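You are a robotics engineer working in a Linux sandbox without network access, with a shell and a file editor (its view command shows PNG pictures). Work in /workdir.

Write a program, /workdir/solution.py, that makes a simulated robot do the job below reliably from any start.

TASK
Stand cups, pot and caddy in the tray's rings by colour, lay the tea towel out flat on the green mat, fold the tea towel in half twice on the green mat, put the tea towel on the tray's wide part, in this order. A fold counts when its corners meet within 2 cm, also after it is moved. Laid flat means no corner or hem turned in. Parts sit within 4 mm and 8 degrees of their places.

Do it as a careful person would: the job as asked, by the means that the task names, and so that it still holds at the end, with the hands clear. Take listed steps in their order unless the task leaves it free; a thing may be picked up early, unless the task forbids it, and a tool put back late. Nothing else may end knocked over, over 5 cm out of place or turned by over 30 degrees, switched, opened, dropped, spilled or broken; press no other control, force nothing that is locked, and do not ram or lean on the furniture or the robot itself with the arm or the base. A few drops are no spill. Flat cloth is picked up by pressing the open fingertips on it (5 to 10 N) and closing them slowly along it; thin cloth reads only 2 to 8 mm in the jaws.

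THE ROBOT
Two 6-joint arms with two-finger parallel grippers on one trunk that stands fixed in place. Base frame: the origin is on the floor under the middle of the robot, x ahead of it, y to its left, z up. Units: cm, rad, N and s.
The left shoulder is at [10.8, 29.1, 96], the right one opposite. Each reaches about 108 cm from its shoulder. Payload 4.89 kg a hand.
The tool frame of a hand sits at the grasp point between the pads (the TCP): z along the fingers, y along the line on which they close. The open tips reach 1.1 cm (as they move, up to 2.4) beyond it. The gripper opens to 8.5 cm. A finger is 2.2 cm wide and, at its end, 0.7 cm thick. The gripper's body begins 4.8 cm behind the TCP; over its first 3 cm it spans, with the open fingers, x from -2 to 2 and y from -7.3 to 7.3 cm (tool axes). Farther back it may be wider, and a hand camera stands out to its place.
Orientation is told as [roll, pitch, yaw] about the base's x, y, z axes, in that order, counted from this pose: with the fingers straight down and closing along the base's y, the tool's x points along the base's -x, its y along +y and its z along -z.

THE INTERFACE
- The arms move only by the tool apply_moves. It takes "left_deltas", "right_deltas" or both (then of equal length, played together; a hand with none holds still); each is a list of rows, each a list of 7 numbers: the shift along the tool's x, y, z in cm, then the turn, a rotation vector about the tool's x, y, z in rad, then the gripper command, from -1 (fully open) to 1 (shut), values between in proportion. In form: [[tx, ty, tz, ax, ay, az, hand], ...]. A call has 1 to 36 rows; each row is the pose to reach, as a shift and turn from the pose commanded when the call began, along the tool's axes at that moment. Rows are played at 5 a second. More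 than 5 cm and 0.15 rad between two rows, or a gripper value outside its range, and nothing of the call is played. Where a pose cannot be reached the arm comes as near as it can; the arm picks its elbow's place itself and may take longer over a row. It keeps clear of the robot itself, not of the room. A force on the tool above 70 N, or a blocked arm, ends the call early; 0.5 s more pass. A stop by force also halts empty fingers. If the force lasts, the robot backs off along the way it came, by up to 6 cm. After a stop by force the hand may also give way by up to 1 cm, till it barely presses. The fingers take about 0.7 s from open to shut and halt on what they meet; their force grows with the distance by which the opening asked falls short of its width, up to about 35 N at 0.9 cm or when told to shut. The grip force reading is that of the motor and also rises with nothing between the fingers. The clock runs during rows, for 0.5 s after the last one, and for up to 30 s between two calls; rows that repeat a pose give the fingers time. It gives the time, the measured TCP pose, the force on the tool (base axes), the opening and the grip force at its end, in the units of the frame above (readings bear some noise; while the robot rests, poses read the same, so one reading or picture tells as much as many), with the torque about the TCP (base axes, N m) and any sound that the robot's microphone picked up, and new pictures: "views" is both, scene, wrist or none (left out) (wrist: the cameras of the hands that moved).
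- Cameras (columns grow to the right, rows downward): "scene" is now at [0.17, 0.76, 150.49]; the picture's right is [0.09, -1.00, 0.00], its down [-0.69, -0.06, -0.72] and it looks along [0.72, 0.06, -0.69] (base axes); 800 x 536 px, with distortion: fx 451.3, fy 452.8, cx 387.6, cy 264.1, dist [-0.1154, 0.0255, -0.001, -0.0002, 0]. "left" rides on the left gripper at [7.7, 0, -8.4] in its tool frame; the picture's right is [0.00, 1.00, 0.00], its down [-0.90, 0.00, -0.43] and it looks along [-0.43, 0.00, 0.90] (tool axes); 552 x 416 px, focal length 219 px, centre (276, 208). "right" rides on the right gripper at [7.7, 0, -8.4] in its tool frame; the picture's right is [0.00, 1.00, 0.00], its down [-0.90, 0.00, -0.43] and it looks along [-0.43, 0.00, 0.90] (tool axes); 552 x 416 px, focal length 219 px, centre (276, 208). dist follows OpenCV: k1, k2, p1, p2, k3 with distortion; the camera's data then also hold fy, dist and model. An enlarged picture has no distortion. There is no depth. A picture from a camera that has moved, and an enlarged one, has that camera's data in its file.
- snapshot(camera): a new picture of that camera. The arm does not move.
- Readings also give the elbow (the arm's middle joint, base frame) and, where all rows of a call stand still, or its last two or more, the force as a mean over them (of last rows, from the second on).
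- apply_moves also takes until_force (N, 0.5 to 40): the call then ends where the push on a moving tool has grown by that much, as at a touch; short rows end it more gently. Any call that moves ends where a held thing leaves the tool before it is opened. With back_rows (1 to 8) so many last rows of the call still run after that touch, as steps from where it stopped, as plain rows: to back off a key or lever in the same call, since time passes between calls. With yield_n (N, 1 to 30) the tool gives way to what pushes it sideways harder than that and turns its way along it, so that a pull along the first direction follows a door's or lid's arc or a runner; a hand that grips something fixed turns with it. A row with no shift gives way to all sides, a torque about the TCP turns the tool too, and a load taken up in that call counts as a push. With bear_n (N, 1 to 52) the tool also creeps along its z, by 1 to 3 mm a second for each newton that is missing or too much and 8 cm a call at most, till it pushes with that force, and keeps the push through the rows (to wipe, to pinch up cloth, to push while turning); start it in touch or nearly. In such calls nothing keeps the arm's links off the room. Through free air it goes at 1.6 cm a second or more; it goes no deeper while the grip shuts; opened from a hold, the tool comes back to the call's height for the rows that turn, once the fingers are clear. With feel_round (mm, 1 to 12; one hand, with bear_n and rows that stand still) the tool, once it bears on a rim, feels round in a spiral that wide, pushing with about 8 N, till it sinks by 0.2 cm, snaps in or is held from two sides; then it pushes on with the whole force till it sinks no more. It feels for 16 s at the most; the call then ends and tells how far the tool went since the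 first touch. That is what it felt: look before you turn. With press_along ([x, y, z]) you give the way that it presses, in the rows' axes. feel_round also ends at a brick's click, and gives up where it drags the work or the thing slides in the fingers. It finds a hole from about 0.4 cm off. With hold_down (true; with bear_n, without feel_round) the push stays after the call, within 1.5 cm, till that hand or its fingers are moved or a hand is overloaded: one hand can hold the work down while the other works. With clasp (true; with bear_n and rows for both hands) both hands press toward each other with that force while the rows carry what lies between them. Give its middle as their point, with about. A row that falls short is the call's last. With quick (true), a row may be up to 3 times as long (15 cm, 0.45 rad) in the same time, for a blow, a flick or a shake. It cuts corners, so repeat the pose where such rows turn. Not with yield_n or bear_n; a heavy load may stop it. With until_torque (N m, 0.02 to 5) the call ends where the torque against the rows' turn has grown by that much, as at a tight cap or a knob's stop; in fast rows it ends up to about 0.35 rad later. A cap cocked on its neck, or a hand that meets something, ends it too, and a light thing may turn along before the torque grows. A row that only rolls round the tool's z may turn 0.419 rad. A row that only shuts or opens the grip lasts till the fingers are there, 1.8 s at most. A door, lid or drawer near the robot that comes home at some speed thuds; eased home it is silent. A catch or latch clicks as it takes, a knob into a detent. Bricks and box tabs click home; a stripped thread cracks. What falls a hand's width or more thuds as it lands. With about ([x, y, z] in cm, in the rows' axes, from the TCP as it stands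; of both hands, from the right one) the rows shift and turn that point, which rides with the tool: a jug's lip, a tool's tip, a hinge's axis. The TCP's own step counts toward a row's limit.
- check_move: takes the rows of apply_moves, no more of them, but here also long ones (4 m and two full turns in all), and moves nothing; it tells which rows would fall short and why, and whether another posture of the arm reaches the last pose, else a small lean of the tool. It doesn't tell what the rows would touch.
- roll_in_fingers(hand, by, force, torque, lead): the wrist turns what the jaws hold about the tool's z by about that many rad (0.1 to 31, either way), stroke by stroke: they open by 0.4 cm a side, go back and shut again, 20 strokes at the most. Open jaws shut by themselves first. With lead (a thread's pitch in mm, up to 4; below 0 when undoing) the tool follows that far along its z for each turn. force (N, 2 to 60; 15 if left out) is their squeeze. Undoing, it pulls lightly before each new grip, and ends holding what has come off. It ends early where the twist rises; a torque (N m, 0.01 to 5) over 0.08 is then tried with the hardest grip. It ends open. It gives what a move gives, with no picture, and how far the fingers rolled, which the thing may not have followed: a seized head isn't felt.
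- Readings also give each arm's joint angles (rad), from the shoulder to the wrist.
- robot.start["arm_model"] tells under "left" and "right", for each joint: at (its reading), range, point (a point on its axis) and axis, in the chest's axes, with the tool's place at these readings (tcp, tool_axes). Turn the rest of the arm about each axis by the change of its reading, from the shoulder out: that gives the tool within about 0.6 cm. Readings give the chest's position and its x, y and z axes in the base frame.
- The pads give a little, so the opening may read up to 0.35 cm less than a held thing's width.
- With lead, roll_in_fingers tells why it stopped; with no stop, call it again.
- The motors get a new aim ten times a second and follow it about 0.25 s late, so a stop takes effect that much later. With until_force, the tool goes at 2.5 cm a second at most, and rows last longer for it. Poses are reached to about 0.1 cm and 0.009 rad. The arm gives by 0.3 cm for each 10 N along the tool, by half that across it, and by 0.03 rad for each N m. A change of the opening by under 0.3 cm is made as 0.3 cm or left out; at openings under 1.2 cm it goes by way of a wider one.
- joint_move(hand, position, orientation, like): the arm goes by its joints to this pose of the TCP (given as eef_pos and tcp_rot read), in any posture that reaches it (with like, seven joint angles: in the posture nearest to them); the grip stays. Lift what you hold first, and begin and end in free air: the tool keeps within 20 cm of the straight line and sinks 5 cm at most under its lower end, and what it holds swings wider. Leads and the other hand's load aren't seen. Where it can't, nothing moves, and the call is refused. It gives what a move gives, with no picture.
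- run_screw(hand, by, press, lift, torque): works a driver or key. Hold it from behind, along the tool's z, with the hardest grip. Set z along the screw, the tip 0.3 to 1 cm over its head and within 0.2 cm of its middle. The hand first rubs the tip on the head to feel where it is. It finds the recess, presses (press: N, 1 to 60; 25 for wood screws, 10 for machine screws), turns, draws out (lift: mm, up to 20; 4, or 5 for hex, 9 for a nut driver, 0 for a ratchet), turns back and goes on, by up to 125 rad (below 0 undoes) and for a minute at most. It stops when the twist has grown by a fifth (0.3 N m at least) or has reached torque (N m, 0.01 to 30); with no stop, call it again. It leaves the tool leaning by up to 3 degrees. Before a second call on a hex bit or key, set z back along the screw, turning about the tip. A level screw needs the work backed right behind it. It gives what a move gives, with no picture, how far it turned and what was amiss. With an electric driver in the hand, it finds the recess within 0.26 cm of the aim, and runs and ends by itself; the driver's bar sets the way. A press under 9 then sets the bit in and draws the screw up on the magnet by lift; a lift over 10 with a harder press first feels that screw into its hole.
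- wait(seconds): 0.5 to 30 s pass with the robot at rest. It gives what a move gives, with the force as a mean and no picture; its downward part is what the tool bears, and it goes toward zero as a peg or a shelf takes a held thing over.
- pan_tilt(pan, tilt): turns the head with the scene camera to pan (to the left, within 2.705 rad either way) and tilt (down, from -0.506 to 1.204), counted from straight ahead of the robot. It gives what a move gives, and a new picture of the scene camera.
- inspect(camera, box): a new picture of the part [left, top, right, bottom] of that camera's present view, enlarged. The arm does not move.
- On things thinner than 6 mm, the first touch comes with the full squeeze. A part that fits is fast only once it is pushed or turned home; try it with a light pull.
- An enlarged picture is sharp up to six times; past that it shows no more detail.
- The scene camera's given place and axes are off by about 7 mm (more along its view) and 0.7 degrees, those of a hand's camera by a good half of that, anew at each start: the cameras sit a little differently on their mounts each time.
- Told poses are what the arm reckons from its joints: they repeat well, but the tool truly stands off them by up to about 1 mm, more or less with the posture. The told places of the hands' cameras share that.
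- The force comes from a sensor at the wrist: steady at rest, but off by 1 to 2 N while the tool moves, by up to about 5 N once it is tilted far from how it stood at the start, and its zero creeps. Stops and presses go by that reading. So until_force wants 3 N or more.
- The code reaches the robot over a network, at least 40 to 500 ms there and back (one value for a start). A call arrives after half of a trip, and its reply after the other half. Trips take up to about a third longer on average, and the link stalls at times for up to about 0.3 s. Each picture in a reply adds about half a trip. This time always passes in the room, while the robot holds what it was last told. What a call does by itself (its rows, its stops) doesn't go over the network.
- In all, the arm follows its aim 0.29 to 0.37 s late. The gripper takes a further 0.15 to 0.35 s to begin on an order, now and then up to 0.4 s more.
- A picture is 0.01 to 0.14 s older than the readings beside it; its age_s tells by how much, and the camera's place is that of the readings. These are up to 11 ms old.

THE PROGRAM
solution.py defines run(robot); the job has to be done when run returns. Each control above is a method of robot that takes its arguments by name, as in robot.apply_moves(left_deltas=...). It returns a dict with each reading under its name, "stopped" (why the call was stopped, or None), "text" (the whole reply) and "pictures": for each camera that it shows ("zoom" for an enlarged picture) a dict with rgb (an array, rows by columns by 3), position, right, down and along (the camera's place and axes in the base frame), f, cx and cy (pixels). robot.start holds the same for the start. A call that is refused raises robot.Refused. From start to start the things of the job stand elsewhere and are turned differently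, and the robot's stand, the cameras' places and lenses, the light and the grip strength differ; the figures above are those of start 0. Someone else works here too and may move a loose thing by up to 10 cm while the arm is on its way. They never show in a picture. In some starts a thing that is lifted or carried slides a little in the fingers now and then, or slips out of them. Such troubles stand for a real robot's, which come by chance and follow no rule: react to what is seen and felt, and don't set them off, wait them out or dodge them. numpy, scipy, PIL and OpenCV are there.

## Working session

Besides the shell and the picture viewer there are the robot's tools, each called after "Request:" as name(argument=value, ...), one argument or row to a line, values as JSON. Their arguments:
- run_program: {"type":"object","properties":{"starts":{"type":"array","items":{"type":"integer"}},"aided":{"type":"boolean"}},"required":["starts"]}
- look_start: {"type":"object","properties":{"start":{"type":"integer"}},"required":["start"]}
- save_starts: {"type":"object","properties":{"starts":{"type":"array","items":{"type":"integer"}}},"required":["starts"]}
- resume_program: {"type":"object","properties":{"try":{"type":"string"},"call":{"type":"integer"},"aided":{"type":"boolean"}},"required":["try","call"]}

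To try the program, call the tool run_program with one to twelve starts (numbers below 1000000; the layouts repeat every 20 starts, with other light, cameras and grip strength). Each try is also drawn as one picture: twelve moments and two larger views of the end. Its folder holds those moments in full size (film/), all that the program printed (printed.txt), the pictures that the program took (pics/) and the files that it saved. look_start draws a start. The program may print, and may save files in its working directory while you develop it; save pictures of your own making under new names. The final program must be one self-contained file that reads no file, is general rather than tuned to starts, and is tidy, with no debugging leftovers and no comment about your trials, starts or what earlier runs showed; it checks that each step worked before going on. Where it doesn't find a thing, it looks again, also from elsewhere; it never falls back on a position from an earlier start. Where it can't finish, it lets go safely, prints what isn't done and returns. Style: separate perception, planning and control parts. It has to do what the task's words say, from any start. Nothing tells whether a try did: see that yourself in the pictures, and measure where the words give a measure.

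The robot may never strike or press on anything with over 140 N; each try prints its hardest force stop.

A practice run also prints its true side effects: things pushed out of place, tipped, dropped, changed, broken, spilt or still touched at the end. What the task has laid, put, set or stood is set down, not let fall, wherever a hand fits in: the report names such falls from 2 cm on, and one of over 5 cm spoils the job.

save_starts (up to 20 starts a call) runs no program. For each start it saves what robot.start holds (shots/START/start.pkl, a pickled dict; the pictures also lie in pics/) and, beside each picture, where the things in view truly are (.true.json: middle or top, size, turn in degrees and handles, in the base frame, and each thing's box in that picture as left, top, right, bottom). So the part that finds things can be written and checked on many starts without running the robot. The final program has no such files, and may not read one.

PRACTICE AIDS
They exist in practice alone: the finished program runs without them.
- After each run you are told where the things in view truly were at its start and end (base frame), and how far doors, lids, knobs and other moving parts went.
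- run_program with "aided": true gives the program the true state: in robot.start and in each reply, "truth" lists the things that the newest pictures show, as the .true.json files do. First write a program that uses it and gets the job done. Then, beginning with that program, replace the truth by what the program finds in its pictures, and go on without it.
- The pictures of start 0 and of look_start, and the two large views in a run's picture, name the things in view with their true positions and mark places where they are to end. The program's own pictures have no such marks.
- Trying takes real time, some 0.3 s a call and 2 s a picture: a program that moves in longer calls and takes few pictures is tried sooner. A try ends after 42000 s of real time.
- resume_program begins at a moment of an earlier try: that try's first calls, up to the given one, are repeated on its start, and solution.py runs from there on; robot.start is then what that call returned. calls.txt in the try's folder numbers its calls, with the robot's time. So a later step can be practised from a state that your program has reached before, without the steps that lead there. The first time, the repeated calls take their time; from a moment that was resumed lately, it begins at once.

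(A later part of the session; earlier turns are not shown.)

```bash
cd /workdir && cat src/44_pinches.py src/45_strokes.py src/46_tracks.py src/47_tow.py
```

```text
# ======================================================================================
# Planning: where to pinch the towel
# ======================================================================================

SIDE = {"left": 1, "right": -1}
TRAIL = {hand: unit([0.35, side]) for hand, side in SIDE.items()}  # from a hand to the tail it lays
PARTED, PINCH_OPENING, WIDE_OPENING = 2.8, 3.5, 8.0  # to let cloth go, pinch it and slide it
LEANS = sorted(np.arange(-0.7, 0.71, 0.05), key=abs)


@dataclass
class Pinch:
    """Open fingertips set down at a spot; the ridge that they raise has the hand's yaw."""
    arm: Arm
    spot: np.ndarray
    ridge: np.ndarray
    opening: float
    pose: Pose

    def at(self, xy, z, turned=0.0, lean=(0.0, 0.0)):
        """The pose that has the shut fingertips at another place."""
        return self.arm.placing(SHUT_TIP, at_height(xy, z), self.pose.yaw + turned, np.array(lean))


def fingertips_on(spot, z, yaw, lean, opening):
    """The pose with both open fingertips at height z. For that it leans about its closing line."""
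    tips = at_height(spot, z + FINGER_HALF_WIDTH * abs(math.sin(lean)))
    return Pose.placing(tip_reach(opening) * UP, tips, yaw, lean * heading(yaw))


def can_set_down(arm, pose):
    return arm.reaches(pose) and arm.reaches(pose.shifted(4.0 * UP))


def plan_pinch(arm, spot, ridge, z, opening, later_ridge=None):
    """The handiest way to set both fingertips down astride a ridge, or None; and its cost.

    With a later ridge, the hand may face either way, and has room to be turned to that.
    """
    half_turns = (0,) if later_ridge is None else (0, -1, 1, -2, 2)
    turned = 0.0 if later_ridge is None else turn_between(ridge, later_ridge)
    best = (None, math.inf)
    for half_turn, lean in itertools.product(half_turns, LEANS):
        yaw = angle_of(ridge) + half_turn * math.pi
        cost = 2 * lean ** 2 + 0.3 * (half_turn % 2) + 0.03 * abs(yaw)
        if cost < best[1] and abs(yaw + turned) < arm.roll_limit - 0.7:
            pose = fingertips_on(spot, z, yaw, lean, opening)
            if can_set_down(arm, pose):
                best = (Pinch(arm, spot, ridge, opening, pose), cost)
    return best


def spot_near(towel, tip, ridge, opening, spare):
    """The place next to a tip at which both fingertips come down well within the cloth."""
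    spots = tip.place + square_of_shifts(7.0, 0.2)[:, :2]
    spots = np.vstack([spots[towel.top.lookup(towel.depth, spots) > 0], tip.place])
    pads = np.array([a * FINGER_HALF_WIDTH * ridge + b * opening / 2 * left_of(ridge)
                     for a in (-1, 1) for b in (-1, 1)])
    depths = towel.top.lookup(towel.depth, spots[:, None] + pads).min(axis=1)
    return spots[np.argmin(np.linalg.norm(spots - tip.place, axis=1)
                           + 4.0 * spare * np.maximum(spare - depths, 0))]


class Misses:
    """Where the towel was tried in vain; there the next pinch goes further in, and wider."""

    def __init__(self):
        self.places = []

    def count(self, place):
        return sum(distance(place, other) < 6.0 for other in self.places)


def plan_tip_pinch(arm, towel, tip, ridge, z, misses, later_ridge):
    """A pinch at a tip, and its cost. If the arm can't reach it otherwise, it is set askew."""
    count = min(misses.count(tip.place), 3)
    opening = PINCH_OPENING + 0.7 * count
    for skew in (0.0, 0.3, -0.3, 0.6, -0.6):
        skewed = heading(angle_of(ridge) + skew)
        spot = spot_near(towel, tip, skewed, opening, 0.75 + 0.4 * count)
        pinch, cost = plan_pinch(arm, spot, skewed, z, opening, later_ridge)
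        if pinch:
            return pinch, cost + abs(skew)
    return None, math.inf


def plan_spread(arms, towel, z, misses, shunned_way):
    """Pinches at the two tips that are likeliest to be the ends of a long hem, or None; and the
    way in which to lay the towel out, which is such that the hem leads and doesn't fold back."""
    best = (0.0, None, None)
    for pair in itertools.permutations(towel.tips(), 2):
        span, line = distance(pair[0].place, pair[1].place), unit(pair[0].place - pair[1].place)
        may_be_hem = span < TOWEL_LENGTH + 2
        if span < TOWEL_WIDTH + 1 or line[1] < 0.3 or (towel.is_open and not may_be_hem):
            continue
        corners = [tip for hand, tip in zip(HANDS, pair) if -SIDE[hand] * tip.along @ line > 0.92]
        as_hem = (may_be_hem * (1 + 2 * sum(tip.likeness for tip in corners))
                  * towel.striped_share(pair[0].place, pair[1].place) ** 2)
        merit = (math.prod((0.4 + tip.likeness) * 0.6 ** misses.count(tip.place) for tip in pair)
                 * (0.5 + as_hem) * min(span / TOWEL_LENGTH, 1.05) ** 4)
        pinches = {}
        for hand, tip in zip(HANDS, pair):
            pinches[hand], cost = plan_tip_pinch(arms[hand], towel, tip, -SIDE[hand] * line, z,
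                                                 misses, -SIDE[hand] * LEFTWARD)
            merit *= math.exp(-0.5 * cost)
        body_is_near = sum(tip.likeness * tip.across @ left_of(line) for tip in corners) > 0.5
        way = AHEAD if body_is_near else -AHEAD
        merit *= 0.3 if way @ shunned_way > 0.5 else 1.0
        if merit > best[0]:
            best = (merit, pinches, way)
    return best[1:]


def plan_lift(arms, towel, z, misses):
    """A hand and its pinch at the tip that is likeliest to be a corner, or None."""
    best = (0.0, None)
    for tip, hand in itertools.product(towel.tips(), HANDS):
        pinch, cost = plan_tip_pinch(arms[hand], towel, tip, unit(tip.along + tip.across), z,
                                     misses, TRAIL[hand])
        merit = ((0.3 + tip.likeness) * distance(tip.place, towel.outline.mean(axis=0))
                 * 0.5 ** misses.count(tip.place) * math.exp(-cost))
        if merit > best[0]:
            best = (merit, (hand, pinch))
    return best[1]


def plan_fetch(arms, hand, spots, obstacles, misses):
    """A pinch on a heap that is known by its stripes: at its outer end, else where there is room."""
    heap = Rectangle.around(spots)
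    end, outward = stripes_end(spots, SIDE[hand] * np.sign(heap.along[1]) * heap.along)
    places = [end - inset * outward for inset in (2.6, 4.0)]
    places += sorted(spots[::max(len(spots) // 40, 1)], key=lambda spot: distance(spot, end))
    for spot in places[min(misses.count(end), 1):]:
        opening = PINCH_OPENING + 1.2 * min(misses.count(spot), 3)
        z = obstacles.tray.ground_at(spot)
        pinch, _ = plan_pinch(arms[hand], spot, -outward, z, opening, TRAIL[hand])
        if pinch and misses.count(spot) < 4 and obstacles.leave_room_for(pinch):
            return pinch
    return None


def plan_crease(arms, outline, z):
    """Pinches near both ends of the line that halves the towel's length; the left hand is nearer."""
    way = unit(outline.point(1, 0) - outline.point(-1, 0))
    pinches = {hand: plan_pinch(arms[hand], outline.point(-side, 0) + 1.8 * side * way, way, z,
                                PINCH_OPENING)[0] for hand, side in SIDE.items()}
    if not all(pinches.values()):
        raise Trouble("the towel's middle line is out of reach")
    return pinches


# ======================================================================================
# Planning: strokes of open fingertips that slide and smooth the towel
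# ======================================================================================

OVERHANG, PACKET_OVERHANG = 4.9, 5.1


def plan_stroke(arm, stations, offset, yaw, z, opening):
    """Poses of a hand that rides on cloth, at an offset and a yaw in the cloth's own axes.

    Stations tell where these axes are to be in turn: as x, y and angle.
    """
    for lean in LEANS:
        poses = [fingertips_on(station[:2] + rotated(offset, station[2]), z, yaw + station[2], lean,
                               opening) for station in np.array(stations)]
        if all(can_set_down(arm, pose) for pose in poses):
            return poses
    raise Trouble("a place on the towel is out of reach")


def plan_shift(arm, spot, shift, z):
    return plan_stroke(arm, [(0.0, 0.0, 0.0), (*shift, 0.0)], spot, 0.0, z, PINCH_OPENING)


def plan_slide(arms, towel, way, goal_x, z):
    """Strokes that slide the towel by its leading corners: to goal_x, but at least so far that
    a trailing hem that is turned under rolls out."""
    inside = towel.top.grid[towel.depth > 2.7]
    spots = {hand: inside[np.argmax(inside @ (way + SIDE[hand] * LEFTWARD))] for hand in HANDS}
    if spots["left"][1] - spots["right"][1] < 20:
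        raise Trouble("the towel offers no two corners to slide it by")
    wanted = np.array([(goal_x - spot[0]) * way[0] - 2.7 for spot in spots.values()])
    shifts = np.clip(wanted.mean(), 6.5, 13.0) + np.clip(wanted - wanted.mean(), -2.0, 2.0)
    return {hand: plan_shift(arms[hand], spots[hand], shift * way, z)
            for hand, shift in zip(HANDS, shifts)}


def plan_squaring(arms, outline, z):
    """Strokes that draw the ends of a skewed towel's shorter diagonal apart."""
    ends = outline.diagonals[0]
    way = unit(ends[0] - ends[1])
    return {hand: plan_shift(arms[hand], end - SIDE[hand] * 5.0 * way,
                             SIDE[hand] * (outline.skew / 4 + 0.3) * way, z)
            for hand, end in zip(HANDS, ends)}


def plan_quarter_turn(arms, outline, goal, z):
    """Strokes that turn the spread towel counterclockwise and bring its middle to a goal."""
    stations = np.linspace((*outline.point(0, 0), outline.bearing), (*goal, math.pi), 9)
    return {hand: plan_stroke(arms[hand], stations, 12.0 * side * AHEAD, -math.pi, z, PINCH_OPENING)
            for hand, side in SIDE.items()}


def plan_overhang(arms, outline, edge_x, middle_y, z):
    """Strokes that square the towel to the table's edge and slide its near hem straight over it.

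    They go by the far hem, since the near one may be out of sight.
    """
    start = np.array([*outline.point(1, 0), outline.heading])
    end = np.array([edge_x - OVERHANG + TOWEL_WIDTH, middle_y, 0.0])
    run_in = np.clip(start[0] - end[0], 0.0, OVERHANG + 0.3)
    stations = [*np.linspace(start, end + (run_in, 0.0, 0.0), 3), end]
    back, aside = TOWEL_WIDTH - OVERHANG - 0.8 - WIDE_OPENING / 2, outline.breadths[0] / 2 - 1.8
    return {hand: plan_stroke(arms[hand], stations, (-back, side * aside), -side * math.pi / 2, z,
                              WIDE_OPENING) for hand, side in SIDE.items()}


def plan_packet_overhang(arm, middle, angle, edge_x, z):
    """A stroke that turns the packet's open end ahead and slides its closed end over the edge."""
    turned = (middle[0] + abs(angle), middle[1], 0.0)
    end = (edge_x - PACKET_OVERHANG + TOWEL_LENGTH / 4 - 0.2 * abs(angle), middle[1], 0.0)
    stations = [*np.linspace((*middle, angle), turned, 7), end]
    return plan_stroke(arm, stations, (0.0, 0.0), math.pi / 2, z, WIDE_OPENING)


def plan_scoop(arm, corner, z):
    """Poses that take a fingertip out over a corner and down on it. A flap that stands up there
    or lies on top is lifted over its fold and laid down."""
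    flap = max(corner.lack, 1.2)
    insets, heights = np.array([(2 * flap + 0.6, 0.0), (2 * flap - 0.4, 0.2),
                                (flap - 0.3, 0.7 * flap), (0.0, 0.5 * flap), (0.0, -0.1)]).T
    stations = at_height(corner.place + (insets[:, None] - PINCH_OPENING / 2) * corner.inward, 0.0)
    yaw = wrap(2 * angle_of(left_of(corner.inward))) / 2
    poses = plan_stroke(arm, stations, (0.0, 0.0), yaw, z, PINCH_OPENING)
    return [pose.shifted(height * UP) for pose, height in zip(poses, heights)]


# ======================================================================================
# Planning: the paths that lay, fold and drag the towel
# ======================================================================================

@dataclass
class Hold:
    """Two pinches that are carried as one. A bearing is that from the right one to the left."""
    pinches: dict

    def __post_init__(self):
        left, right = (self.pinches[hand].spot for hand in HANDS)
        self.middle, self.bearing = (left + right) / 2, angle_of(left - right)
        self.span = distance(left, right)

    def paths(self, stations):
        """Each hand's poses at stations of middle, z, bearing and, if given, lean."""
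        return {hand: [pinch.at(middle + SIDE[hand] * self.span / 2 * heading(bearing), z,
                                wrap(bearing - self.bearing), *lean)
                       for middle, z, bearing, *lean in stations]
                for hand, pinch in self.pinches.items()}

    def lifting(self, middle, bearing, table_z, height):
        """Stations that lift the cloth clear and then bring it over another place."""
        return [(self.middle + gone * (middle - self.middle), table_z + risen * height,
                 self.bearing + gone * wrap(bearing - self.bearing))
                for gone, risen in ((0.0, 0.3), (0.1, 0.8), (0.5, 1.0), (1.0, 1.0))]


def laying_track(hang, travel, last_height, glide=9.0):
    """(Distance gone, height) of a hand that lays hanging cloth out behind itself.

    The tail starts well clear and glides onto the table at a shallow angle, so that it isn't
    turned under. At the end the cloth is dragged a little, which smooths it.
    """
    return [(0.0, hang + 2.8), (glide, hang - 0.3 * glide + 1.1),
            (min(0.85 * hang + 0.67 * glide, travel - 4.0), 0.2 * hang + 1.0),
            (travel - 2.0, last_height + 1.0), (travel, last_height)]


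@dataclass
class FaceGrip:
    """A hand with its pads along a hem, beyond which the cloth lies ahead in a frame (x, y, angle).

    It keeps to a lane of that y, points by `swing` to the left and has its camera on one `side`.
    A station is the x and the height over the table of the lower fingertip, the fingers' pitch
    down from level, and the opening.
    """
    table_z: float
    lane: float
    swing: float
    side: int
    frame: np.ndarray = (0.0, 0.0, 0.0)

    def pose(self, x, height, pitch, opening):
        level = Pose(np.zeros(3), self.swing - self.side * math.pi / 2,
                     math.pi / 2 * heading(self.swing))
        axes = turn((0.0, pitch, 0.0)) @ level.axes
        tip = (x, self.lane, self.table_z + height)
        return Pose.from_axes(tip - axes @ (0.0, -self.side * opening / 2, tip_reach(opening)),
                              axes, level.yaw).taken_along(self.frame)


def grip_paths(grips, stations):
    """Each hand's poses at stations, whose x may be one for each hand."""
    return {hand: [grip.pose(np.broadcast_to(x, len(grips))[index], *rest)
                   for x, *rest in stations] for index, (hand, grip) in enumerate(grips.items())}


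def plan_hem_grips(middle_y, span, table_z):
    """Grips of both hands on a near hem. The hands point a little toward each other, which keeps
    the elbows apart, and to the side on which the hem lies, which spares the wrists."""
    return {hand: FaceGrip(table_z, middle_y + side * span / 2,
                           np.clip(middle_y / 42 - 0.22 * side, -0.22, 0.22), side)
            for hand, side in SIDE.items()}


def steepest_pitch(arms, grips, x, height, most):
    """How far, up to most, the hands can be pitched with their shut fingertips at a place."""
    for pitch in np.arange(most, math.pi / 2, -0.03):
        paths = grip_paths(grips, [(x, height, pitch, 0.0)])
        if all(arms[hand].reaches(paths[hand][0], 0.8) for hand in grips):
            return pitch
    return math.pi / 2


def hem_approach(edge_x, overhang, under, pitch):
    """Stations that bring the open jaws round the table's edge, the lower fingers passing beneath
    a hem that hangs there and that far under the table; that then lift the hem on those fingers;
    and that shut on it. Any slack left in it would be pinched into a pleat."""
    low = -overhang - 0.55 - (under + 0.3) * math.tan(pitch)
    around = [(-8.0, 13.0, 1.3), (-8.0, 5.0, 1.3), (-6.5, -2.0, 1.0), (-1.5, low + 0.4, pitch + 0.04)]
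    lifting = [(under, low, pitch), (under, low + 1.0, pitch), (-0.2, -3.5, pitch + 0.02),
               (-1.8, -1.5, pitch + 0.06)]
    around, lifting = ([(edge_x + x, *rest, FULLY_OPEN) for x, *rest in part]
                       for part in (around, lifting))
    shut = (edge_x - 1.4, 1.0, 0.65, 0.0)
    return around, lifting, [*np.linspace(lifting[-1], shut, 11)[1:], shut, shut, shut]


def hem_release(x, pitch, far_x):
    """Stations that open the jaws while the hands come upright; and that then wipe the held flap
    down with the near fingers, up to far_x."""
    shares_and_openings = [(0.0, 1.3)] * 3 + [(0.1, 1.8), (0.25, 2.4), (0.45, 3.0), (0.65, 3.6),
                                              (0.85, 4.2), (1.0, 4.5), (1.0, 4.5)]
    opening = [(x, 2.0, pitch + share * (math.pi / 2 - pitch), width)
               for share, width in shares_and_openings]
    return opening, [(far_x - back, height, math.pi / 2, 4.5)
                     for back, height in ((1.8, 1.5), (0.5, 1.0), (0.5, 0.4))]


# ======================================================================================
# Planning: towing the folded towel into the tray. It stays low, since hanging would fan it out.
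# ======================================================================================

TIPS_TO_MIDDLE, TOW_HEIGHT = 7.4, 2.0


class Tow:
    """The left hand's way with the packet's closed end, over the tray's rim and along its wide part.

    The packet comes in from the mat's side or, if the wide part points ahead, from the near side.
    A frame of the packet has its x toward the open end.
    """

    def __init__(self, arms, tray, edge_x, farthest_x):
        self.arms, self.edge_x, self.farthest_x = arms, edge_x, farthest_x
        place = tray.wide_part
        self.way = place.along * np.sign(place.along @ (AHEAD + LEFTWARD))
        self.goal = np.array([*(place.centre + 0.4 * heading(tray.yaw)), angle_of(self.way) - math.pi])
        self.from_near_side = self.way[0] > self.way[1]
        self.first_x = distance(self.frame_before_tray(0.0)[:2], self.goal[:2]) - TIPS_TO_MIDDLE
        for swing in np.arange(0.0, 0.41, 0.05):
            self.grip = FaceGrip(tray.table_z, 0.0, swing, -1, self.goal)
            if self.from_near_side or all(self.suits(self.grip.pose(x, 3.0, pitch, 0.0))
                                          for x, pitch in ((self.first_x, 0.9), (-8.0, 1.55))):
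                break

    def frame_before_tray(self, aside):
        """A frame on the table that is clear of the tray and in reach of both hands; on the way in,
        or that far to the right of it."""
        abreast = self.goal[:2] - aside * left_of(self.way)
        if self.from_near_side:
            run = np.clip((abreast[0] - self.edge_x - 10.5) / self.way[0], 24.0, 28.0)
        else:
            run = np.clip((abreast[1] + 3.0) / self.way[1], 29.0, 46.0)
        return np.array([*(abreast - run * self.way), self.goal[2]])

    def suits(self, pose):
        wrist_x = pose.place_of(-24.0 * UP)[0]
        return self.arms["left"].reaches(pose) and wrist_x < self.farthest_x - 6.0

    def station(self, grip, x, height, best_pitch):
        """A station with shut jaws, and the pitch nearest to the best that arm and room allow."""
        for pitch in sorted(np.arange(0.9, 2.4, 0.05), key=lambda pitch: abs(pitch - best_pitch)):
            if self.suits(grip.pose(x, height, pitch, 0.0)):
                return x, height, pitch, 0.0
        raise Trouble("the tray's wide part is out of reach")

    def lining_up(self, held_y):
        """Both hands' paths that slide the packet from the table's edge to the way in."""
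        pivot = (self.edge_x + 16.0, held_y)
        frames = [np.array([self.edge_x - 1.4 + TIPS_TO_MIDDLE, held_y, 0.0]),
                  *np.linspace((*pivot, 0.0), (*pivot, self.goal[2]), 9),
                  *map(self.frame_before_tray, (22.0, 11.0, 0.0) if self.from_near_side else (0.0,))]
        grips = [replace(self.grip, frame=frame) for frame in frames]
        holding = [grip.pose(*self.station(grip, -TIPS_TO_MIDDLE, TOW_HEIGHT, 1.1)) for grip in grips]
        arm = self.arms["right"]
        for slant in np.arange(0.5, 1.0, 0.1):
            pressing = [fingertips_on(4.5 * AHEAD, self.grip.table_z + 0.3, math.pi / 2,
                                      slant * left_of(heading(frame[2])) @ arm.outward(frame),
                                      WIDE_OPENING).taken_along(frame) for frame in frames]
            if all(can_set_down(arm, pose) for pose in pressing):
                return {"left": holding, "right": pressing}
        raise Trouble("the place before the tray is out of reach")

    def towing(self):
        """Stations from before the tray, over its rim, to where the packet lies in the middle."""
        return [self.station(self.grip, *station) for station in (
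            (self.first_x - 0.5, 3.0, 1.1), (min(18.6, self.first_x - 1.5), 5.5, 1.2), (11.6, 5.5, 1.3),
            (6.6, 2.6, 1.55), (-3.4, 2.1, 1.55), (-6.0, TOW_HEIGHT, 1.55))]

    def letting_go(self):
        """Stations that open the jaws and wipe the held flap down with the trailing finger."""
        x, _, pitch, _ = self.towing()[-1]
        opened = self.station(self.grip, x - PARTED, 3.0, pitch)[2]
        last = self.station(self.grip, x - PARTED - 3.2, 3.0, 1.9)[2]
        shut, parted = np.array([x, TOW_HEIGHT, pitch, 0.0]), np.array([x, 2.6, opened, PARTED])
        trailing = [*(shut + share * (parted - shut) for share in (0.47, 0.47, 0.47, 0.65, 0.85, 1.0)),
                    *np.linspace(parted, (x - 2.6, 2.6, last, PARTED), 9),
                    *np.linspace((x - 2.9, 2.3, last, PARTED), (x - 3.4, 1.5, last, PARTED), 4)]
        return [(x - opening * math.sin(pitch), height - opening * math.cos(pitch), pitch, opening)
                for x, height, pitch, opening in trailing]
```

```bash
cd /workdir && cat src/60_rig.py src/62_cloth.py src/70_table.py
```

```text
# ======================================================================================
# Control: arms, grippers and cameras
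# ======================================================================================

BRISK, STEADY, GENTLE = 4.8, 3.0, 1.0
PARKED = {"left": Pose([48.0, 62.0, 104.0]), "right": Pose([50.0, -50.0, 104.0])}


class Rig:
    """The robot, commanded in poses of the base frame. Paces are in cm a row."""

    def __init__(self, robot):
        self.robot, self.reply = robot, robot.start
        self.arms = {hand: Arm(robot.start, hand) for hand in HANDS}
        self.asked = {hand: min(FULLY_OPEN, self.opening(hand)) for hand in HANDS}
        self.carries_thing = False
        self.lenses = dict(robot.start["pictures"])
        self.mounts = {camera: np.zeros(6) for camera in self.lenses}
        self.whites = {camera: white_of(picture["rgb"]) for camera, picture in self.lenses.items()}

    def call(self, control, **arguments):
        try:
            return getattr(self.robot, control)(**arguments)
        except self.robot.Refused as refusal:
            raise Trouble(f"{control} was refused ({refusal})") from None

    def pose(self, hand):
        axes = Rotation.from_euler("xyz", self.reply[hand + "_tcp_rot"]).as_matrix() @ TOOL_DOWN
        return Pose.from_axes(self.reply[hand + "_eef_pos"], axes,
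                              self.arms[hand].rough_yaw(self.reply[hand + "_joint angles"]))

    def opening(self, hand):
        return self.reply[hand + "_width"]

    def tip(self, hand):
        return self.pose(hand).place_of(tip_reach(self.opening(hand)) * UP)

    @staticmethod
    def row(base, pose, opening):
        return [*map(float, (pose.position - base.position) @ base.axes),
                *map(float, Rotation.from_matrix(base.axes.T @ pose.axes).as_rotvec()),
                float(1 - 2 * opening / FULLY_OPEN)]

    def play(self, rows, openings=None, **options):
        """Plays rows of poses, in as many calls as it takes; tells whether they all ran.

        A call also ends where an arm lags a little or cloth drops off the fingers. The rows are
        then taken up from there.
        """
        first, total = 0, min(map(len, rows.values()), default=0)
        while first < total:
            bases = {hand: self.pose(hand) for hand in rows}
            indices = list(itertools.takewhile(
                lambda index: all(bases[hand].turn_to(rows[hand][index]) < 2.4 for hand in rows),
                range(first, min(first + 36, total))))
            self.reply = self.call("apply_moves", **options, **{hand + "_deltas": [
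                self.row(bases[hand], rows[hand][index], openings[index] if openings else self.asked[hand])
                for index in indices] for hand in rows})
            stopped = self.reply["stopped"]
            if stopped and (self.carries_thing or "left the tool" not in stopped):
                return False
            gaps = [max(self.pose(hand).gap_to(rows[hand][index]) for hand in rows) for index in indices]
            if not stopped and min(gaps) > 1.6:
                raise Trouble("an arm fell short of a pose")
            ran_out = not stopped and gaps[-1] < max(min(gaps) + 0.1, 1.0)
            first = indices[-1] + 1 if ran_out else max(indices[np.argmin(gaps)], first + 1)
        return True

    def move(self, paths, pace=BRISK):
        """Moves one hand or both together along lists of poses."""
        paths = {hand: [self.pose(hand), *map(self.arms[hand].eased, path)]
                 for hand, path in paths.items()}
        if paths and not self.play(path_rows(paths, pace)):
            raise Trouble(self.reply["stopped"])

    def go(self, hand, *poses, pace=BRISK):
        self.move({hand: poses}, pace)

    def go_until_touch(self, hand, *poses, pace, force=4.0):
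        """Moves along poses; tells whether the hand met something on the way."""
        return not self.play(path_rows({hand: [self.pose(hand), *poses]}, pace), until_force=force)

    def feel_for_hole(self, hand):
        """Presses what the hand holds down and feels round until it sinks."""
        pose = self.pose(hand)
        self.play({hand: [pose] * 2}, bear_n=8.0, feel_round=5.0,
                  press_along=[*map(float, -UP @ pose.axes)])

    def preset(self, hands, opening):
        """Asks for an opening that the jaws take during the next move."""
        self.asked.update({hand: opening for hand in hands})
        self.carries_thing = False

    def grip(self, hands, opening):
        """Sets the opening of the hands' jaws and waits for them."""
        self.preset(hands, opening)
        self.play({hand: [self.pose(hand)] for hand in hands})

    def shut_on_ground(self, hands, press):
        """Shuts the jaws slowly and with their tips pressing down."""
        for _ in range(3):
            count = round(max(map(self.opening, hands)) / 0.45) + 1
            deltas = {}
            for hand in hands:
                pose, first = self.pose(hand), min(self.opening(hand), FULLY_OPEN)
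                steps = [first, first, *np.linspace(first, 0.0, count), 0.0]
                deltas[hand + "_deltas"] = [self.row(pose, pose, step * (step > 1.25)) for step in steps]
            self.reply = self.call("apply_moves", **deltas, bear_n=press)
            if not self.reply["stopped"]:
                break
        self.preset(hands, 0.0)

    def rise(self, hands, z, pace=STEADY):
        """Lifts the hands that are lower than z straight up to that height."""
        poses = {hand: self.pose(hand) for hand in hands}
        self.move({hand: [pose.raised_to(z)] for hand, pose in poses.items()
                   if pose.position[2] < z - 1}, pace)

    def park(self, hands):
        self.move({hand: [PARKED[hand]] for hand in hands if self.pose(hand).gap_to(PARKED[hand]) > 2})

    def turn_head(self, pan, tilt):
        self.reply = self.call("pan_tilt", pan=pan, tilt=tilt)
        self.lenses["scene"] = self.reply["pictures"]["scene"]

    def picture(self, camera, framing=None):
        """A new picture; enlarged round the points of framing, if they are given."""
        if framing is None:
            return self.call("snapshot", camera=camera)["pictures"][camera]
        lens = self.lenses[camera]
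        if camera in HANDS:
            pose = self.pose(camera)
            axes = zip(("right", "down", "along"), CAMERA_AXES @ pose.axes.T)
            lens = dict(lens, position=pose.place_of(CAMERA_PLACE), **dict(axes))
        pixels = View(lens, self.mounts[camera]).project(framing)[0]
        size = np.array(lens["rgb"].shape[1::-1])
        half = size / 2 * np.clip((np.ptp(pixels, axis=0) / size).max(), 0.17, 0.98)
        middle = np.clip((pixels.min(axis=0) + pixels.max(axis=0)) / 2, half, size - half)
        box = [int(round(value)) for value in (*(middle - half), *(middle + half))]
        return self.call("inspect", camera=camera, box=box)["pictures"]["zoom"]

    def view(self, camera, picture):
        return View(picture, self.mounts[camera], self.whites[camera],
                    self.opening(camera) if camera in HANDS else None)

    def look(self, camera, framing=None):
        return self.view(camera, self.picture(camera, framing))


# ======================================================================================
# Control: pinching, stretching, sliding and letting go of cloth
# ======================================================================================

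PINCH_PRESS, SLIDE_PRESS = 8.0, 5.0


def set_fingertips_down(rig, poses, clear_z):
    """Brings the hands by way of a clear height to just above the poses; an idle one makes room."""
    rig.rise(HANDS, clear_z, BRISK)
    rig.park([hand for hand in HANDS if hand not in poses])
    rig.move({hand: [pose.raised_to(clear_z), pose.shifted(3.5 * UP)]
              for hand, pose in poses.items()})
    rig.move({hand: [pose.shifted(0.4 * UP)] for hand, pose in poses.items()}, GENTLE)


def holds_cloth(rig, hand):
    return rig.asked[hand] == 0.0 and 0.06 < rig.opening(hand) < 2.2


def check_hold(rig, hands):
    if not all(holds_cloth(rig, hand) for hand in hands):
        raise Trouble("the towel is not between the fingers")


def take_cloth(rig, pinches, clear_z):
    """Presses the open fingertips on the cloth, shuts them and checks that they hold it."""
    for hand, pinch in pinches.items():
        rig.preset([hand], pinch.opening)
    set_fingertips_down(rig, {hand: pinch.pose for hand, pinch in pinches.items()}, clear_z)
    rig.shut_on_ground(pinches, PINCH_PRESS)
    check_hold(rig, pinches)


def carry_cloth(rig, paths, pace):
    rig.move(paths, pace)
    check_hold(rig, paths)


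def pull_taut(rig, longest, pace):
    """Moves the hands apart along y until the cloth between them is taut; returns its span."""
    def span():
        return rig.tip("left")[1] - rig.tip("right")[1]

    shift = at_height(LEFTWARD * max(longest - span(), 0.0) / 2, 0.0)
    paths = {hand: [rig.pose(hand), rig.pose(hand).shifted(SIDE[hand] * shift)] for hand in HANDS}
    rig.play(path_rows(paths, pace), until_force=3.0)
    check_hold(rig, HANDS)
    return span()


def release_cloth(rig, hands, clear_z):
    """Opens the jaws if they are shut and draws the fingers back along themselves, then up."""
    rig.grip([hand for hand in hands if rig.asked[hand] < PARTED], PARTED)
    rig.move({hand: [pose.shifted(-5.0 * pose.axes[:, 2])]
              for hand in hands for pose in [rig.pose(hand)]}, 2.0)
    rig.rise(hands, clear_z, BRISK)


def slide_cloth(rig, strokes, opening, clear_z, pace=GENTLE):
    """Presses the open fingertips on the cloth and slides it along strokes."""
    rig.preset(strokes, opening)
    set_fingertips_down(rig, {hand: poses[0] for hand, poses in strokes.items()}, clear_z)
    rows = path_rows(strokes, pace)
    for first in range(0, min(map(len, rows.values())), 32):
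        above = {hand: (rig.pose(hand).position - rows[hand][first].position) * UP for hand in rows}
        rig.play({hand: [rig.pose(hand)] * 4 + [pose.shifted(above[hand]) for pose in poses[first:][:32]]
                  for hand, poses in rows.items()}, bear_n=SLIDE_PRESS)
    rig.rise(strokes, clear_z)


def slide_held_cloth(rig, paths, clear_z):
    """Slides cloth that the left hand holds, with the right fingertips pressed on its other end."""
    landing = paths["right"][0]
    rig.preset(["right"], WIDE_OPENING)
    rig.go("right", landing.raised_to(clear_z + 3.0), landing.shifted(3.5 * UP))
    rig.move({"left": paths["left"][:1], "right": [landing.shifted(0.4 * UP)]}, GENTLE)
    rig.play({"right": [rig.pose("right")] * 5}, bear_n=PINCH_PRESS)
    rows = path_rows(paths, 1.2)
    for first in range(0, len(rows["left"]), 24):
        easing = np.clip((rig.reply["right_ft_force"][2] - PINCH_PRESS) / 40, -0.2, 0.2)
        above = (rig.pose("right").position - rows["right"][max(first - 1, 0)].position + easing) * UP
        if not rig.play({"left": rows["left"][first:][:24],
                         "right": [pose.shifted(above) for pose in rows["right"][first:][:24]]}):
            raise Trouble(rig.reply["stopped"])
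        check_hold(rig, ["left"])
    rig.rise(["right"], clear_z + 3.0)
    rig.park(["right"])


def scoop_cloth(rig, strokes, clear_z):
    """Takes the open fingertips along strokes without pressing."""
    rig.preset(strokes, PINCH_OPENING)
    set_fingertips_down(rig, {hand: poses[0] for hand, poses in strokes.items()}, clear_z)
    rig.move(strokes, 0.4)
    rig.rise(strokes, clear_z)


def work_jaws(rig, grips, stations):
    """Plays one row for each station of face grips, with the opening that it tells."""
    rig.preset(grips, stations[-1][-1])
    rig.play(grip_paths(grips, stations), [opening for *_, opening in stations])


def take_hem(rig, grips, approach, clear_z):
    """Takes a hem that hangs over the table's edge by its faces; tells whether all hands have it."""
    around, lifting, shutting = approach
    rig.park([hand for hand in HANDS if hand not in grips])
    rig.preset(grips, FULLY_OPEN)
    rig.move(grip_paths(grips, around[:1]))
    rig.move(grip_paths(grips, around[1:]), STEADY)
    rig.move(grip_paths(grips, lifting), 0.7)
    work_jaws(rig, grips, shutting)
    if all(holds_cloth(rig, hand) for hand in grips):
        return True
    release_cloth(rig, grips, clear_z)
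    return False


# ======================================================================================
# The job: getting to know the table
# ======================================================================================

@dataclass
class Table:
    z: float
    mat: Rectangle
    edge_x: float = None

    @property
    def clear_z(self):
        """The height at which a hand passes over everything on the table."""
        return self.z + 13.0

    @property
    def near_x(self):
        return self.mat.centre[0] - self.mat.width / 2

    @property
    def farthest_x(self):
        """How far ahead a raised hand may go: the window sill juts out over the table's back."""
        return self.mat.centre[0] + self.mat.width / 2 - 3.0

    @property
    def left_y(self):
        return self.mat.centre[1] + self.mat.length / 2

    @property
    def tray_side(self):
        """The corners of the region that holds the tray, the things and the heaped towel."""
        return self.mat.centre + (-32.0, 0.0), self.mat.centre + (32.0, 75.0)

    @property
    def other_side(self):
        return self.mat.centre + (-34.0, -50.0), self.mat.centre + (34.0, 0.0)


def locate_mat(rig, variant):
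    """The table with its rough height, and the head's view of it."""
    place = ((60.0, -15.0), (68.0, -35.0), (62.0, 0.0))[variant % 3]
    rig.move({"left": [PARKED["left"]], "right": [Pose(at_height(place, 108.0))]})
    from_hand = rig.look("right")
    rig.park(HANDS)
    if variant:
        rig.turn_head(0.15 * (-1) ** variant, 0.8)
    from_head = rig.look("scene")
    z = guess_table_height(from_head, from_hand)
    mat = z and find_mat(from_head, z)
    if not mat:
        raise Trouble("the green mat was not found")
    return Table(z, mat), from_head


def touch_table(rig, table):
    """The table's exact height, felt with the fingertips on the mat."""
    def tip_at(z):
        return Pose.placing(tip_reach(3.0) * UP, at_height(table.mat.point(-0.3, 0.4), z), 0.0, (0, 0))

    rig.preset(["right"], 3.0)
    rig.go("right", tip_at(max(table.z + 15, rig.tip("right")[2] - 15)))
    if not rig.go_until_touch("right", tip_at(table.z - 10), pace=0.45):
        raise Trouble("the table was not felt under the mat")
    z = rig.tip("right")[2]
    rig.rise(["right"], z + 15)
    return z


def calibrate_cameras(rig, table, variant):
    """Finds each camera's colour cast and true mounting, and with them the exact table."""
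    targets = {"right": table.mat.point(-0.4, 0.45), "left": table.mat.point(0.75, 0.4)}
    pictures = {hand: [] for hand in targets}
    rig.preset(HANDS, FULLY_OPEN)
    for standoff, yaw, tilt in ((36, 1.1, -0.15), (30, 0.4, 0.4), (44, 0.0, 0.0), (38, -1.1, -0.1)):
        rig.move({hand: [rig.arms[hand].viewpoint(at_height(target, table.z), standoff + 2 * variant,
                                                  yaw, tilt)] for hand, target in targets.items()})
        for hand in targets:
            pictures[hand].append(rig.picture(hand))
    rig.park(HANDS)
    pictures["scene"] = [rig.picture("scene", at_height(table.mat.corners(3.0), table.z))]
    mat = table.mat
    for camera, shots in pictures.items():
        opening = FULLY_OPEN if camera in HANDS else None
        white = table_white([View(shot, opening=opening) for shot in shots], mat, table.z)
        mount, mat, misfit = calibrate_mount(shots, white, opening, mat, table.z)
        if misfit > 1.0:
            raise Trouble(f"the {camera} camera does not show the mat's edges clearly")
        rig.whites[camera], rig.mounts[camera] = white, mount
    edge_x = table_edge_x([rig.view("right", shot) for shot in pictures["right"]], mat, table.z)
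    if edge_x is None:
        raise Trouble("the table's near edge was not found")
    return Table(table.z, mat, edge_x)


def measure_table(rig):
    """Finds the table and the mat and calibrates the cameras; from other places if need be."""
    for variant in range(4):
        try:
            table, view = locate_mat(rig, variant)
            table.z = touch_table(rig, table)
            table.mat = find_mat(view, table.z) or table.mat
            return calibrate_cameras(rig, table, variant)
        except Trouble as trouble:
            print(f"Looking again: {trouble}.")
            rig.rise(HANDS, PARKED["right"].position[2])
    raise Trouble("the table and the mat could not be measured")
```

```bash
cd /workdir && cat src/72_tea_set.py src/74_towel.py src/75_flat.py
```

```text
# ======================================================================================
# The job: cups, pot and caddy into their rings
# ======================================================================================

@dataclass
class TeaSet:
    """The tray, the kind that each ring is meant for, and the things that were found."""
    tray: Tray
    kinds: list
    things: list
    towel_spots: np.ndarray

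    def seated(self, ring):
        return next((thing for thing in self.things if thing.kind is self.kinds[ring]
                     and distance(thing.foot[:2], self.tray.seat(ring)[:2]) < 0.45), None)

    @property
    def loose(self):
        seated = [self.seated(ring) for ring in range(4)]
        return [thing for thing in self.things if thing not in seated]

    def obstacles_for(self, thing):
        return Obstacles(self.tray, [other for other in self.things if other is not thing],
                         self.towel_spots)


def view_tray_side(rig, table, variant):
    """Views of the tray's side of the table from the head and from two places of the left hand."""
    low, high = table.tray_side
    middle = at_height([(low[0] + high[0]) / 2, table.left_y + 12], table.z)
    swing = 0.35 * (0, 1, -1)[variant % 3]
    rig.park(["left"])
    views = [rig.look("scene", at_height(list(itertools.product(
        (low[0] + 4, high[0] - 2), (table.left_y - 12, table.left_y + 42))), table.z))]
    for aside, yaw in ((8.0, swing - 0.5), (-8.0, swing + 0.5)):
        rig.go("left", rig.arms["left"].viewpoint(middle + (0, aside, 0), 38.0, yaw, 0.15))
        views.append(rig.look("left"))
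    return views


def survey_tea_set(rig, table, variant, known=None):
    """Finds the tray and the things. Rings that things hide keep the kinds known before."""
    views = view_tray_side(rig, table, variant)
    tray, fit = refine_tray(views, known.tray, known.things) if known else (None, 0.0)
    tray = tray if fit > 0.5 else find_tray(views, *table.tray_side, table.z)
    kinds = tray and (known.kinds if known else ring_kinds(views, tray))
    if not kinds:
        raise Trouble("the tray and its rings were not found")
    return TeaSet(tray, kinds, find_things(views, *table.tray_side, tray),
                  stripe_spots(views[0], *table.tray_side, table.z + 2.0))


def holds_thing(rig, kind):
    return rig.asked["left"] + 0.15 < rig.opening("left") < 2 * kind.radius + 0.2


def pick_up(rig, thing, grasp, table):
    """Looks at the thing from close by, grips it and lifts it to the carrying height."""
    width, rise = 2 * thing.kind.radius, (table.z + CARRY_HEIGHT - thing.foot[2]) * UP
    rig.preset(["left"], width + PICK_GAP)
    rig.go("left", grasp.pose(thing.foot + rise))
    view = rig.look("left")
    seen = refine_thing([view], thing, 1.0)
    if seen.score < 0.25 or colour_share([view], thing.kind, seen.foot[None])[0] < 0.15:
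        raise Trouble(f"the {thing.kind.name} is no longer where it was")
    thing.foot = seen.foot
    if rig.go_until_touch("left", grasp.pose(thing.foot + 5.0 * UP), grasp.pose(thing.foot),
                          pace=0.5, force=6.0):
        raise Trouble(f"the fingers met something above the {thing.kind.name}")
    rig.grip(["left"], width - SQUEEZE)
    if not holds_thing(rig, thing.kind):
        raise Trouble(f"the {thing.kind.name} is not between the fingers")
    rig.carries_thing = True
    rig.go("left", grasp.pose(thing.foot + rise), pace=2.0)


def sight_ring(rig, tea_set, thing, grasp):
    """Updates the tray's pose from the hand's camera; returns the held foot in tool axes."""
    view, pose = rig.look("left"), rig.pose("left")
    meant = Thing(thing.kind, pose.place_of(grasp.foot_in_hand))
    held = refine_thing([view], meant, 1.3, np.array([pose.axes[:, 1], UP]))
    held = held if held.score > 0.5 else meant
    others = [other for other in tea_set.things if other is not thing]
    tray, fit = refine_tray([view], tea_set.tray, others + [held], reach=0.6)
    if fit < 0.35:
        raise Trouble("the tray is no longer where it was")
    tea_set.tray = tray
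    return (held.foot - pose.position) @ pose.axes


def lower_into_ring(rig, tea_set, thing, ring, grasp):
    """Steers the held thing over its ring by sight and lowers it till it stands on the floor."""
    def over_seat(height):
        return grasp.holding(in_hand, tea_set.tray.seat(ring) + height * UP)

    def on_floor():
        return rig.pose("left").place_of(in_hand)[2] < tea_set.tray.floor_z + 0.35

    in_hand = grasp.foot_in_hand
    rig.go("left", over_seat(CARRY_HEIGHT - Tray.FLOOR), pace=STEADY)
    in_hand = sight_ring(rig, tea_set, thing, grasp)
    for _ in range(2):
        rig.go("left", over_seat(1.9), pace=1.5)
        in_hand = sight_ring(rig, tea_set, thing, grasp)
        rig.go_until_touch("left", over_seat(1.3), over_seat(-0.7), pace=0.2)
        if not on_floor():
            rig.feel_for_hole("left")
        if on_floor() and holds_thing(rig, thing.kind):
            return tea_set.tray.seat(ring)
    raise Trouble(f"the {thing.kind.name} does not go into its ring")


def let_go_of(rig, kind):
    rig.grip(["left"], 2 * kind.radius + RELEASE_GAP)
    rig.go("left", rig.pose("left").shifted((CARRY_HEIGHT - Tray.FLOOR) * UP), pace=2.0)


def put_back(rig, thing, grasp, table):
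    above = grasp.pose(at_height(thing.foot, table.z + CARRY_HEIGHT))
    rig.rise(["left"], above.position[2])
    rig.go("left", above, pace=STEADY)
    rig.go_until_touch("left", grasp.pose(thing.foot - 0.5 * UP), pace=0.4)
    let_go_of(rig, thing.kind)


def fill_ring(rig, table, tea_set, ring):
    """Brings the handiest loose thing of the ring's kind into the ring."""
    kind, arm = tea_set.kinds[ring], rig.arms["left"]
    plans = [(*plan_carry(arm, thing, tea_set.tray.seat(ring), tea_set.obstacles_for(thing)), thing)
             for thing in tea_set.loose if thing.kind is kind]
    cost, at_pick, at_ring, thing = min(plans, key=lambda plan: plan[0], default=(math.inf,) * 4)
    if cost == math.inf:
        raise Trouble(f"no {kind.name} was found within reach")
    pick_up(rig, thing, at_pick, table)
    try:
        thing.foot = lower_into_ring(rig, tea_set, thing, ring, at_ring)
    except Trouble:
        if holds_thing(rig, kind):
            put_back(rig, thing, at_pick, table)
        raise
    let_go_of(rig, kind)


def seat_tea_set(rig, table, tea_set=None):
    """Fills the rings until a fresh look shows each thing in its own; returns that look."""
    for attempt in range(10):
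        try:
            tea_set = survey_tea_set(rig, table, attempt, tea_set)
            empty = [ring for ring in ring_order(rig.arms["left"], tea_set.tray)
                     if not tea_set.seated(ring)]
            if not empty:
                return tea_set
            for ring in empty:
                fill_ring(rig, table, tea_set, ring)
        except Trouble as trouble:
            print(f"Looking again: {trouble}.")
            rig.grip(["left"], min(max(rig.opening("left"), 2 * CUP.radius) + RELEASE_GAP, FULLY_OPEN))
        rig.rise(["left"], table.z + 22)
        rig.preset(["left"], FULLY_OPEN)
    raise Trouble("not all of the cups, pot and caddy could be stood in their rings")


# ======================================================================================
# The job: bringing the towel onto the mat and spreading it
# ======================================================================================

def flat_middle(table):
    """Where the spread towel's middle is meant to be: on the mat's near part, in easy reach."""
    return np.array([table.near_x + 4.0 + TOWEL_WIDTH / 2, table.mat.centre[1]])


def look_at_mat(rig, table):
    """The towel as the right hand's camera sees it from above the mat."""
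    middle = flat_middle(table) + 1.5 * AHEAD
    rig.move({"left": [Pose([table.near_x + 5.0, table.left_y + 22.0, table.z + 24.0], -0.6)],
              "right": [rig.arms["right"].viewpoint(at_height(middle, table.z), 52.0)]})
    frame = Rectangle(middle + 2.0 * AHEAD, LEFTWARD, table.mat.length + 4, 48.0)
    view = rig.look("right", at_height(frame.corners(), table.z))
    return TowelView(view, table.mat, table.z, is_green)


def draw_out(rig, table, hand, pinch):
    """Lifts the pinched towel till it hangs freely and draws it out across the mat."""
    other = HANDS[1 - HANDS.index(hand)]
    hang = math.hypot(TOWEL_LENGTH, TOWEL_WIDTH) - 3.0
    travel = hang + (7.0 if hand == "left" else 0.0)  # the table is free only on the tray's side
    last = np.array([table.near_x + 7.0, table.mat.centre[1] - SIDE[hand] * 20.5])
    turned = turn_between(pinch.ridge, TRAIL[hand])
    rig.rise([other], table.z + 20, BRISK)
    rig.park([other])
    carry_cloth(rig, {hand: [
        pinch.at(pinch.spot, table.z + 12), pinch.at(pinch.spot, table.z + hang + 1, turned / 2),
        *(pinch.at(last + (travel - gone) * TRAIL[hand], table.z + height, turned)
          for gone, height in laying_track(hang - 1.0, travel, 1.6))]}, 4.0)
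    release_cloth(rig, [hand], table.clear_z)


def fetch_towel(rig, table, tea_set, misses):
    """Brings the towel onto the mat from wherever the head sees its stripes."""
    rig.park(HANDS)
    view = rig.look("scene")
    seen = {"left": stripe_spots(view, *table.tray_side, table.z + 2.0),
            "right": stripe_spots(view, *table.other_side, table.z + 2.0)}
    hand = "right" if len(seen["right"]) > 2 * len(seen["left"]) + 10 else "left"
    middle = seen[hand].mean(axis=0) if len(seen[hand]) > 3 else np.mean(table.tray_side, axis=0)
    for standoff in (46.0, 30.0):
        rig.go(hand, rig.arms[hand].viewpoint(at_height(middle, table.z), standoff, 0.0, -0.2))
        spots = stripe_spots(rig.look(hand), middle - 30, middle + 30, table.z + 1.0, 0.25)
        if len(spots) < 40:
            raise Trouble("the towel was not found")
        middle = spots[SIDE[hand] * (spots[:, 1] - np.median(spots[:, 1])) >= 0].mean(axis=0)
    pinch = plan_fetch(rig.arms, hand, spots, tea_set.obstacles_for(None), misses)
    if pinch is None:
        raise Trouble("the fingers cannot get at the towel")
    misses.places.append(pinch.spot)
    take_cloth(rig, {hand: pinch}, table.clear_z)
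    draw_out(rig, table, hand, pinch)


def spread_out(rig, table, pinches, way):
    """Lifts the towel with both hands, pulls it taut and lays it out.

    Returns the way it went, or None if it turned out to be held by its diagonal. Then it is laid
    toward the robot, with its tips drawn in so that they stay on the mat.
    """
    take_cloth(rig, pinches, table.clear_z)
    hold, hang, travel, middle = Hold(pinches), TOWEL_WIDTH - 3.4, 38.0, flat_middle(table)
    hold.span -= 1.5
    carry_cloth(rig, hold.paths(hold.lifting(middle, math.pi / 2, table.z, hang + 2.8)), 4.0)
    hold.span = pull_taut(rig, math.hypot(TOWEL_LENGTH, TOWEL_WIDTH), 0.3) - 0.5
    by_diagonal = hold.span > TOWEL_LENGTH
    way = -AHEAD if by_diagonal else way
    stations = [(middle + (gone - travel + 16.0) * way, table.z + height, math.pi / 2)
                for gone, height in laying_track(hang, travel, 2.0, 16.0)]
    carry_cloth(rig, hold.paths(stations[:1]), STEADY)
    carry_cloth(rig, hold.paths(stations[1:]), STEADY)
    if by_diagonal:
        hold.span = TOWEL_LENGTH - 1.0
        carry_cloth(rig, hold.paths(stations[-1:]), GENTLE)
    release_cloth(rig, HANDS, table.clear_z)
    return None if by_diagonal else way


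def open_further(rig, table, towel, misses, ways):
    """Takes the towel on the mat by two tips if two are far enough apart, else by one.

    Returns the way in which both hands laid it out by a hem, if they did. `ways` lists that for
    the lifts so far; what has been tried several times over makes way for something else.
    """
    repeated = [way for way in ways[-2:] if way is not None]
    pinches, way = plan_spread(rig.arms, towel, table.z, misses, sum(repeated, np.zeros(2)) / 3)
    if pinches and (towel.is_open or len(ways) % 6):
        misses.places += [pinch.spot for pinch in pinches.values()]
        return spread_out(rig, table, pinches, way)
    lift = plan_lift(rig.arms, towel, table.z, misses)
    if lift is None:
        raise Trouble("no tip of the towel is within reach")
    hand, pinch = lift
    misses.places.append(pinch.spot)
    take_cloth(rig, {hand: pinch}, table.clear_z)
    draw_out(rig, table, hand, pinch)
    return None


def free_hands(rig, table):
    """After a mishap: lets go of the towel, laying it down first if a hand has it in the air."""
    aloft = [hand for hand in HANDS if holds_cloth(rig, hand) and rig.tip(hand)[2] > table.z + 4][:1]
    release_cloth(rig, [hand for hand in HANDS if hand not in aloft and (
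        holds_cloth(rig, hand) or rig.tip(hand)[2] < table.z + 6)], table.clear_z)
    for hand in aloft:
        over_table = np.maximum(rig.tip(hand)[:2], (table.near_x + 8.0, -math.inf))
        pinch = Pinch(rig.arms[hand], over_table, TRAIL[hand], 0.0, rig.pose(hand))
        try:
            draw_out(rig, table, hand, pinch)
        except Trouble:
            release_cloth(rig, [hand], table.clear_z)


# ======================================================================================
# The job: laying the towel flat. Each step takes a look at it and returns a new one.
# ======================================================================================

def lies_spread(towel, table):
    """Whether the towel shows its full size and lies across the mat, within easy reach."""
    return (towel.is_spread(1.0) and abs(towel.quadrangle.bearing - math.pi / 2) < 0.35
            and towel.quadrangle.point(0, 0)[0] < flat_middle(table)[0] + 6.0)


def slide_into_place(rig, table, towel, way):
    goal = flat_middle(table) + TOWEL_WIDTH / 2 * way
    slide_cloth(rig, plan_slide(rig.arms, towel, way, goal[0], table.z), PINCH_OPENING, table.clear_z)
    return look_at_mat(rig, table)


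def roll_out_hems(rig, table, towel, first_way):
    """Slides a nearly open towel to and fro until no long hem is turned under."""
    for way, least_share in ((first_way, 0.7), (-first_way, 0.87), (first_way, 0.87)):
        if lies_spread(towel, table) or towel.area < least_share * TOWEL_AREA:
            break
        towel = slide_into_place(rig, table, towel, way)
    return towel


def hang_over_edge(rig, table, towel, middle_y):
    strokes = plan_overhang(rig.arms, towel.quadrangle, table.edge_x, middle_y, table.z + 0.15)
    slide_cloth(rig, strokes, WIDE_OPENING, table.clear_z)
    return look_at_mat(rig, table)


def smooth_corners(rig, table, towel):
    """Lays down corners that stand up, which hardly shows from above, or that lie on top."""
    for pair in ((3, 0), (2, 1)):
        corners = {hand: towel.corners[index] for hand, index in zip(HANDS, pair)}
        scoop_cloth(rig, {hand: plan_scoop(rig.arms[hand], corner,
                                           table.z + (0.1 if corner.is_turned_in else 0.4))
                          for hand, corner in corners.items()}, table.clear_z)
    return look_at_mat(rig, table)


def strip_near_corners(rig, table, towel):
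    """Lets the near corners hang over the table's edge and draws them back over it, which
    turns them out."""
    if not any(towel.corners[index].is_turned_in for index in (0, 3)):
        return towel
    towel = hang_over_edge(rig, table, towel, table.mat.centre[1])
    return slide_into_place(rig, table, towel, AHEAD)


def bring_far_corners_near(rig, table, towel):
    """Turns the towel round on the mat if a far corner is turned in."""
    if not any(towel.corners[index].is_turned_in for index in (1, 2)):
        return towel
    for goal in (flat_middle(table) + 4.5 * AHEAD, flat_middle(table)):
        if towel.is_open:
            strokes = plan_quarter_turn(rig.arms, towel.quadrangle, goal, table.z)
            slide_cloth(rig, strokes, PINCH_OPENING, table.clear_z)
            towel = look_at_mat(rig, table)
    return towel


def square_up(rig, table, towel):
    for _ in range(4):
        if lies_spread(towel, table) and towel.quadrangle.skew > 0.6:
            strokes = plan_squaring(rig.arms, towel.quadrangle, table.z)
            slide_cloth(rig, strokes, PINCH_OPENING, table.clear_z, 0.25)
            towel = look_at_mat(rig, table)
    return towel


def has_corners_out(towel):
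    return not any(corner.is_turned_in for corner in towel.corners)


def make_neat(rig, table, towel):
    """Turns a spread towel's corners out, squares it and smooths it."""
    for cure in (strip_near_corners, smooth_corners, bring_far_corners_near, strip_near_corners,
                 smooth_corners, strip_near_corners):
        if lies_spread(towel, table) and not has_corners_out(towel):
            towel = roll_out_hems(rig, table, cure(rig, table, towel), -AHEAD)
    for step in (square_up, smooth_corners):
        if lies_spread(towel, table) and has_corners_out(towel):
            towel = step(rig, table, towel)
    return towel


def lay_flat(rig, table, tea_set):
    """Works on the towel until a fresh look shows it flat and square; returns its outline."""
    misses, ways, just_laid = Misses(), [None], True
    for _ in range(40):
        try:
            towel = look_at_mat(rig, table)
            if just_laid:
                just_laid = False
                if ways[-1] is not None:
                    towel = roll_out_hems(rig, table, towel, -ways[-1])
                towel = make_neat(rig, table, towel)
            if lies_spread(towel, table) and has_corners_out(towel):
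                return towel.quadrangle
            if towel.area < 120:
                fetch_towel(rig, table, tea_set, misses)
                ways = [None]
            else:
                ways.append(open_further(rig, table, towel, misses, ways))
            misses, just_laid = Misses(), True
        except Trouble as trouble:
            print(f"Looking again: {trouble}.")
            free_hands(rig, table)
    raise Trouble("the towel could not be laid flat")
```

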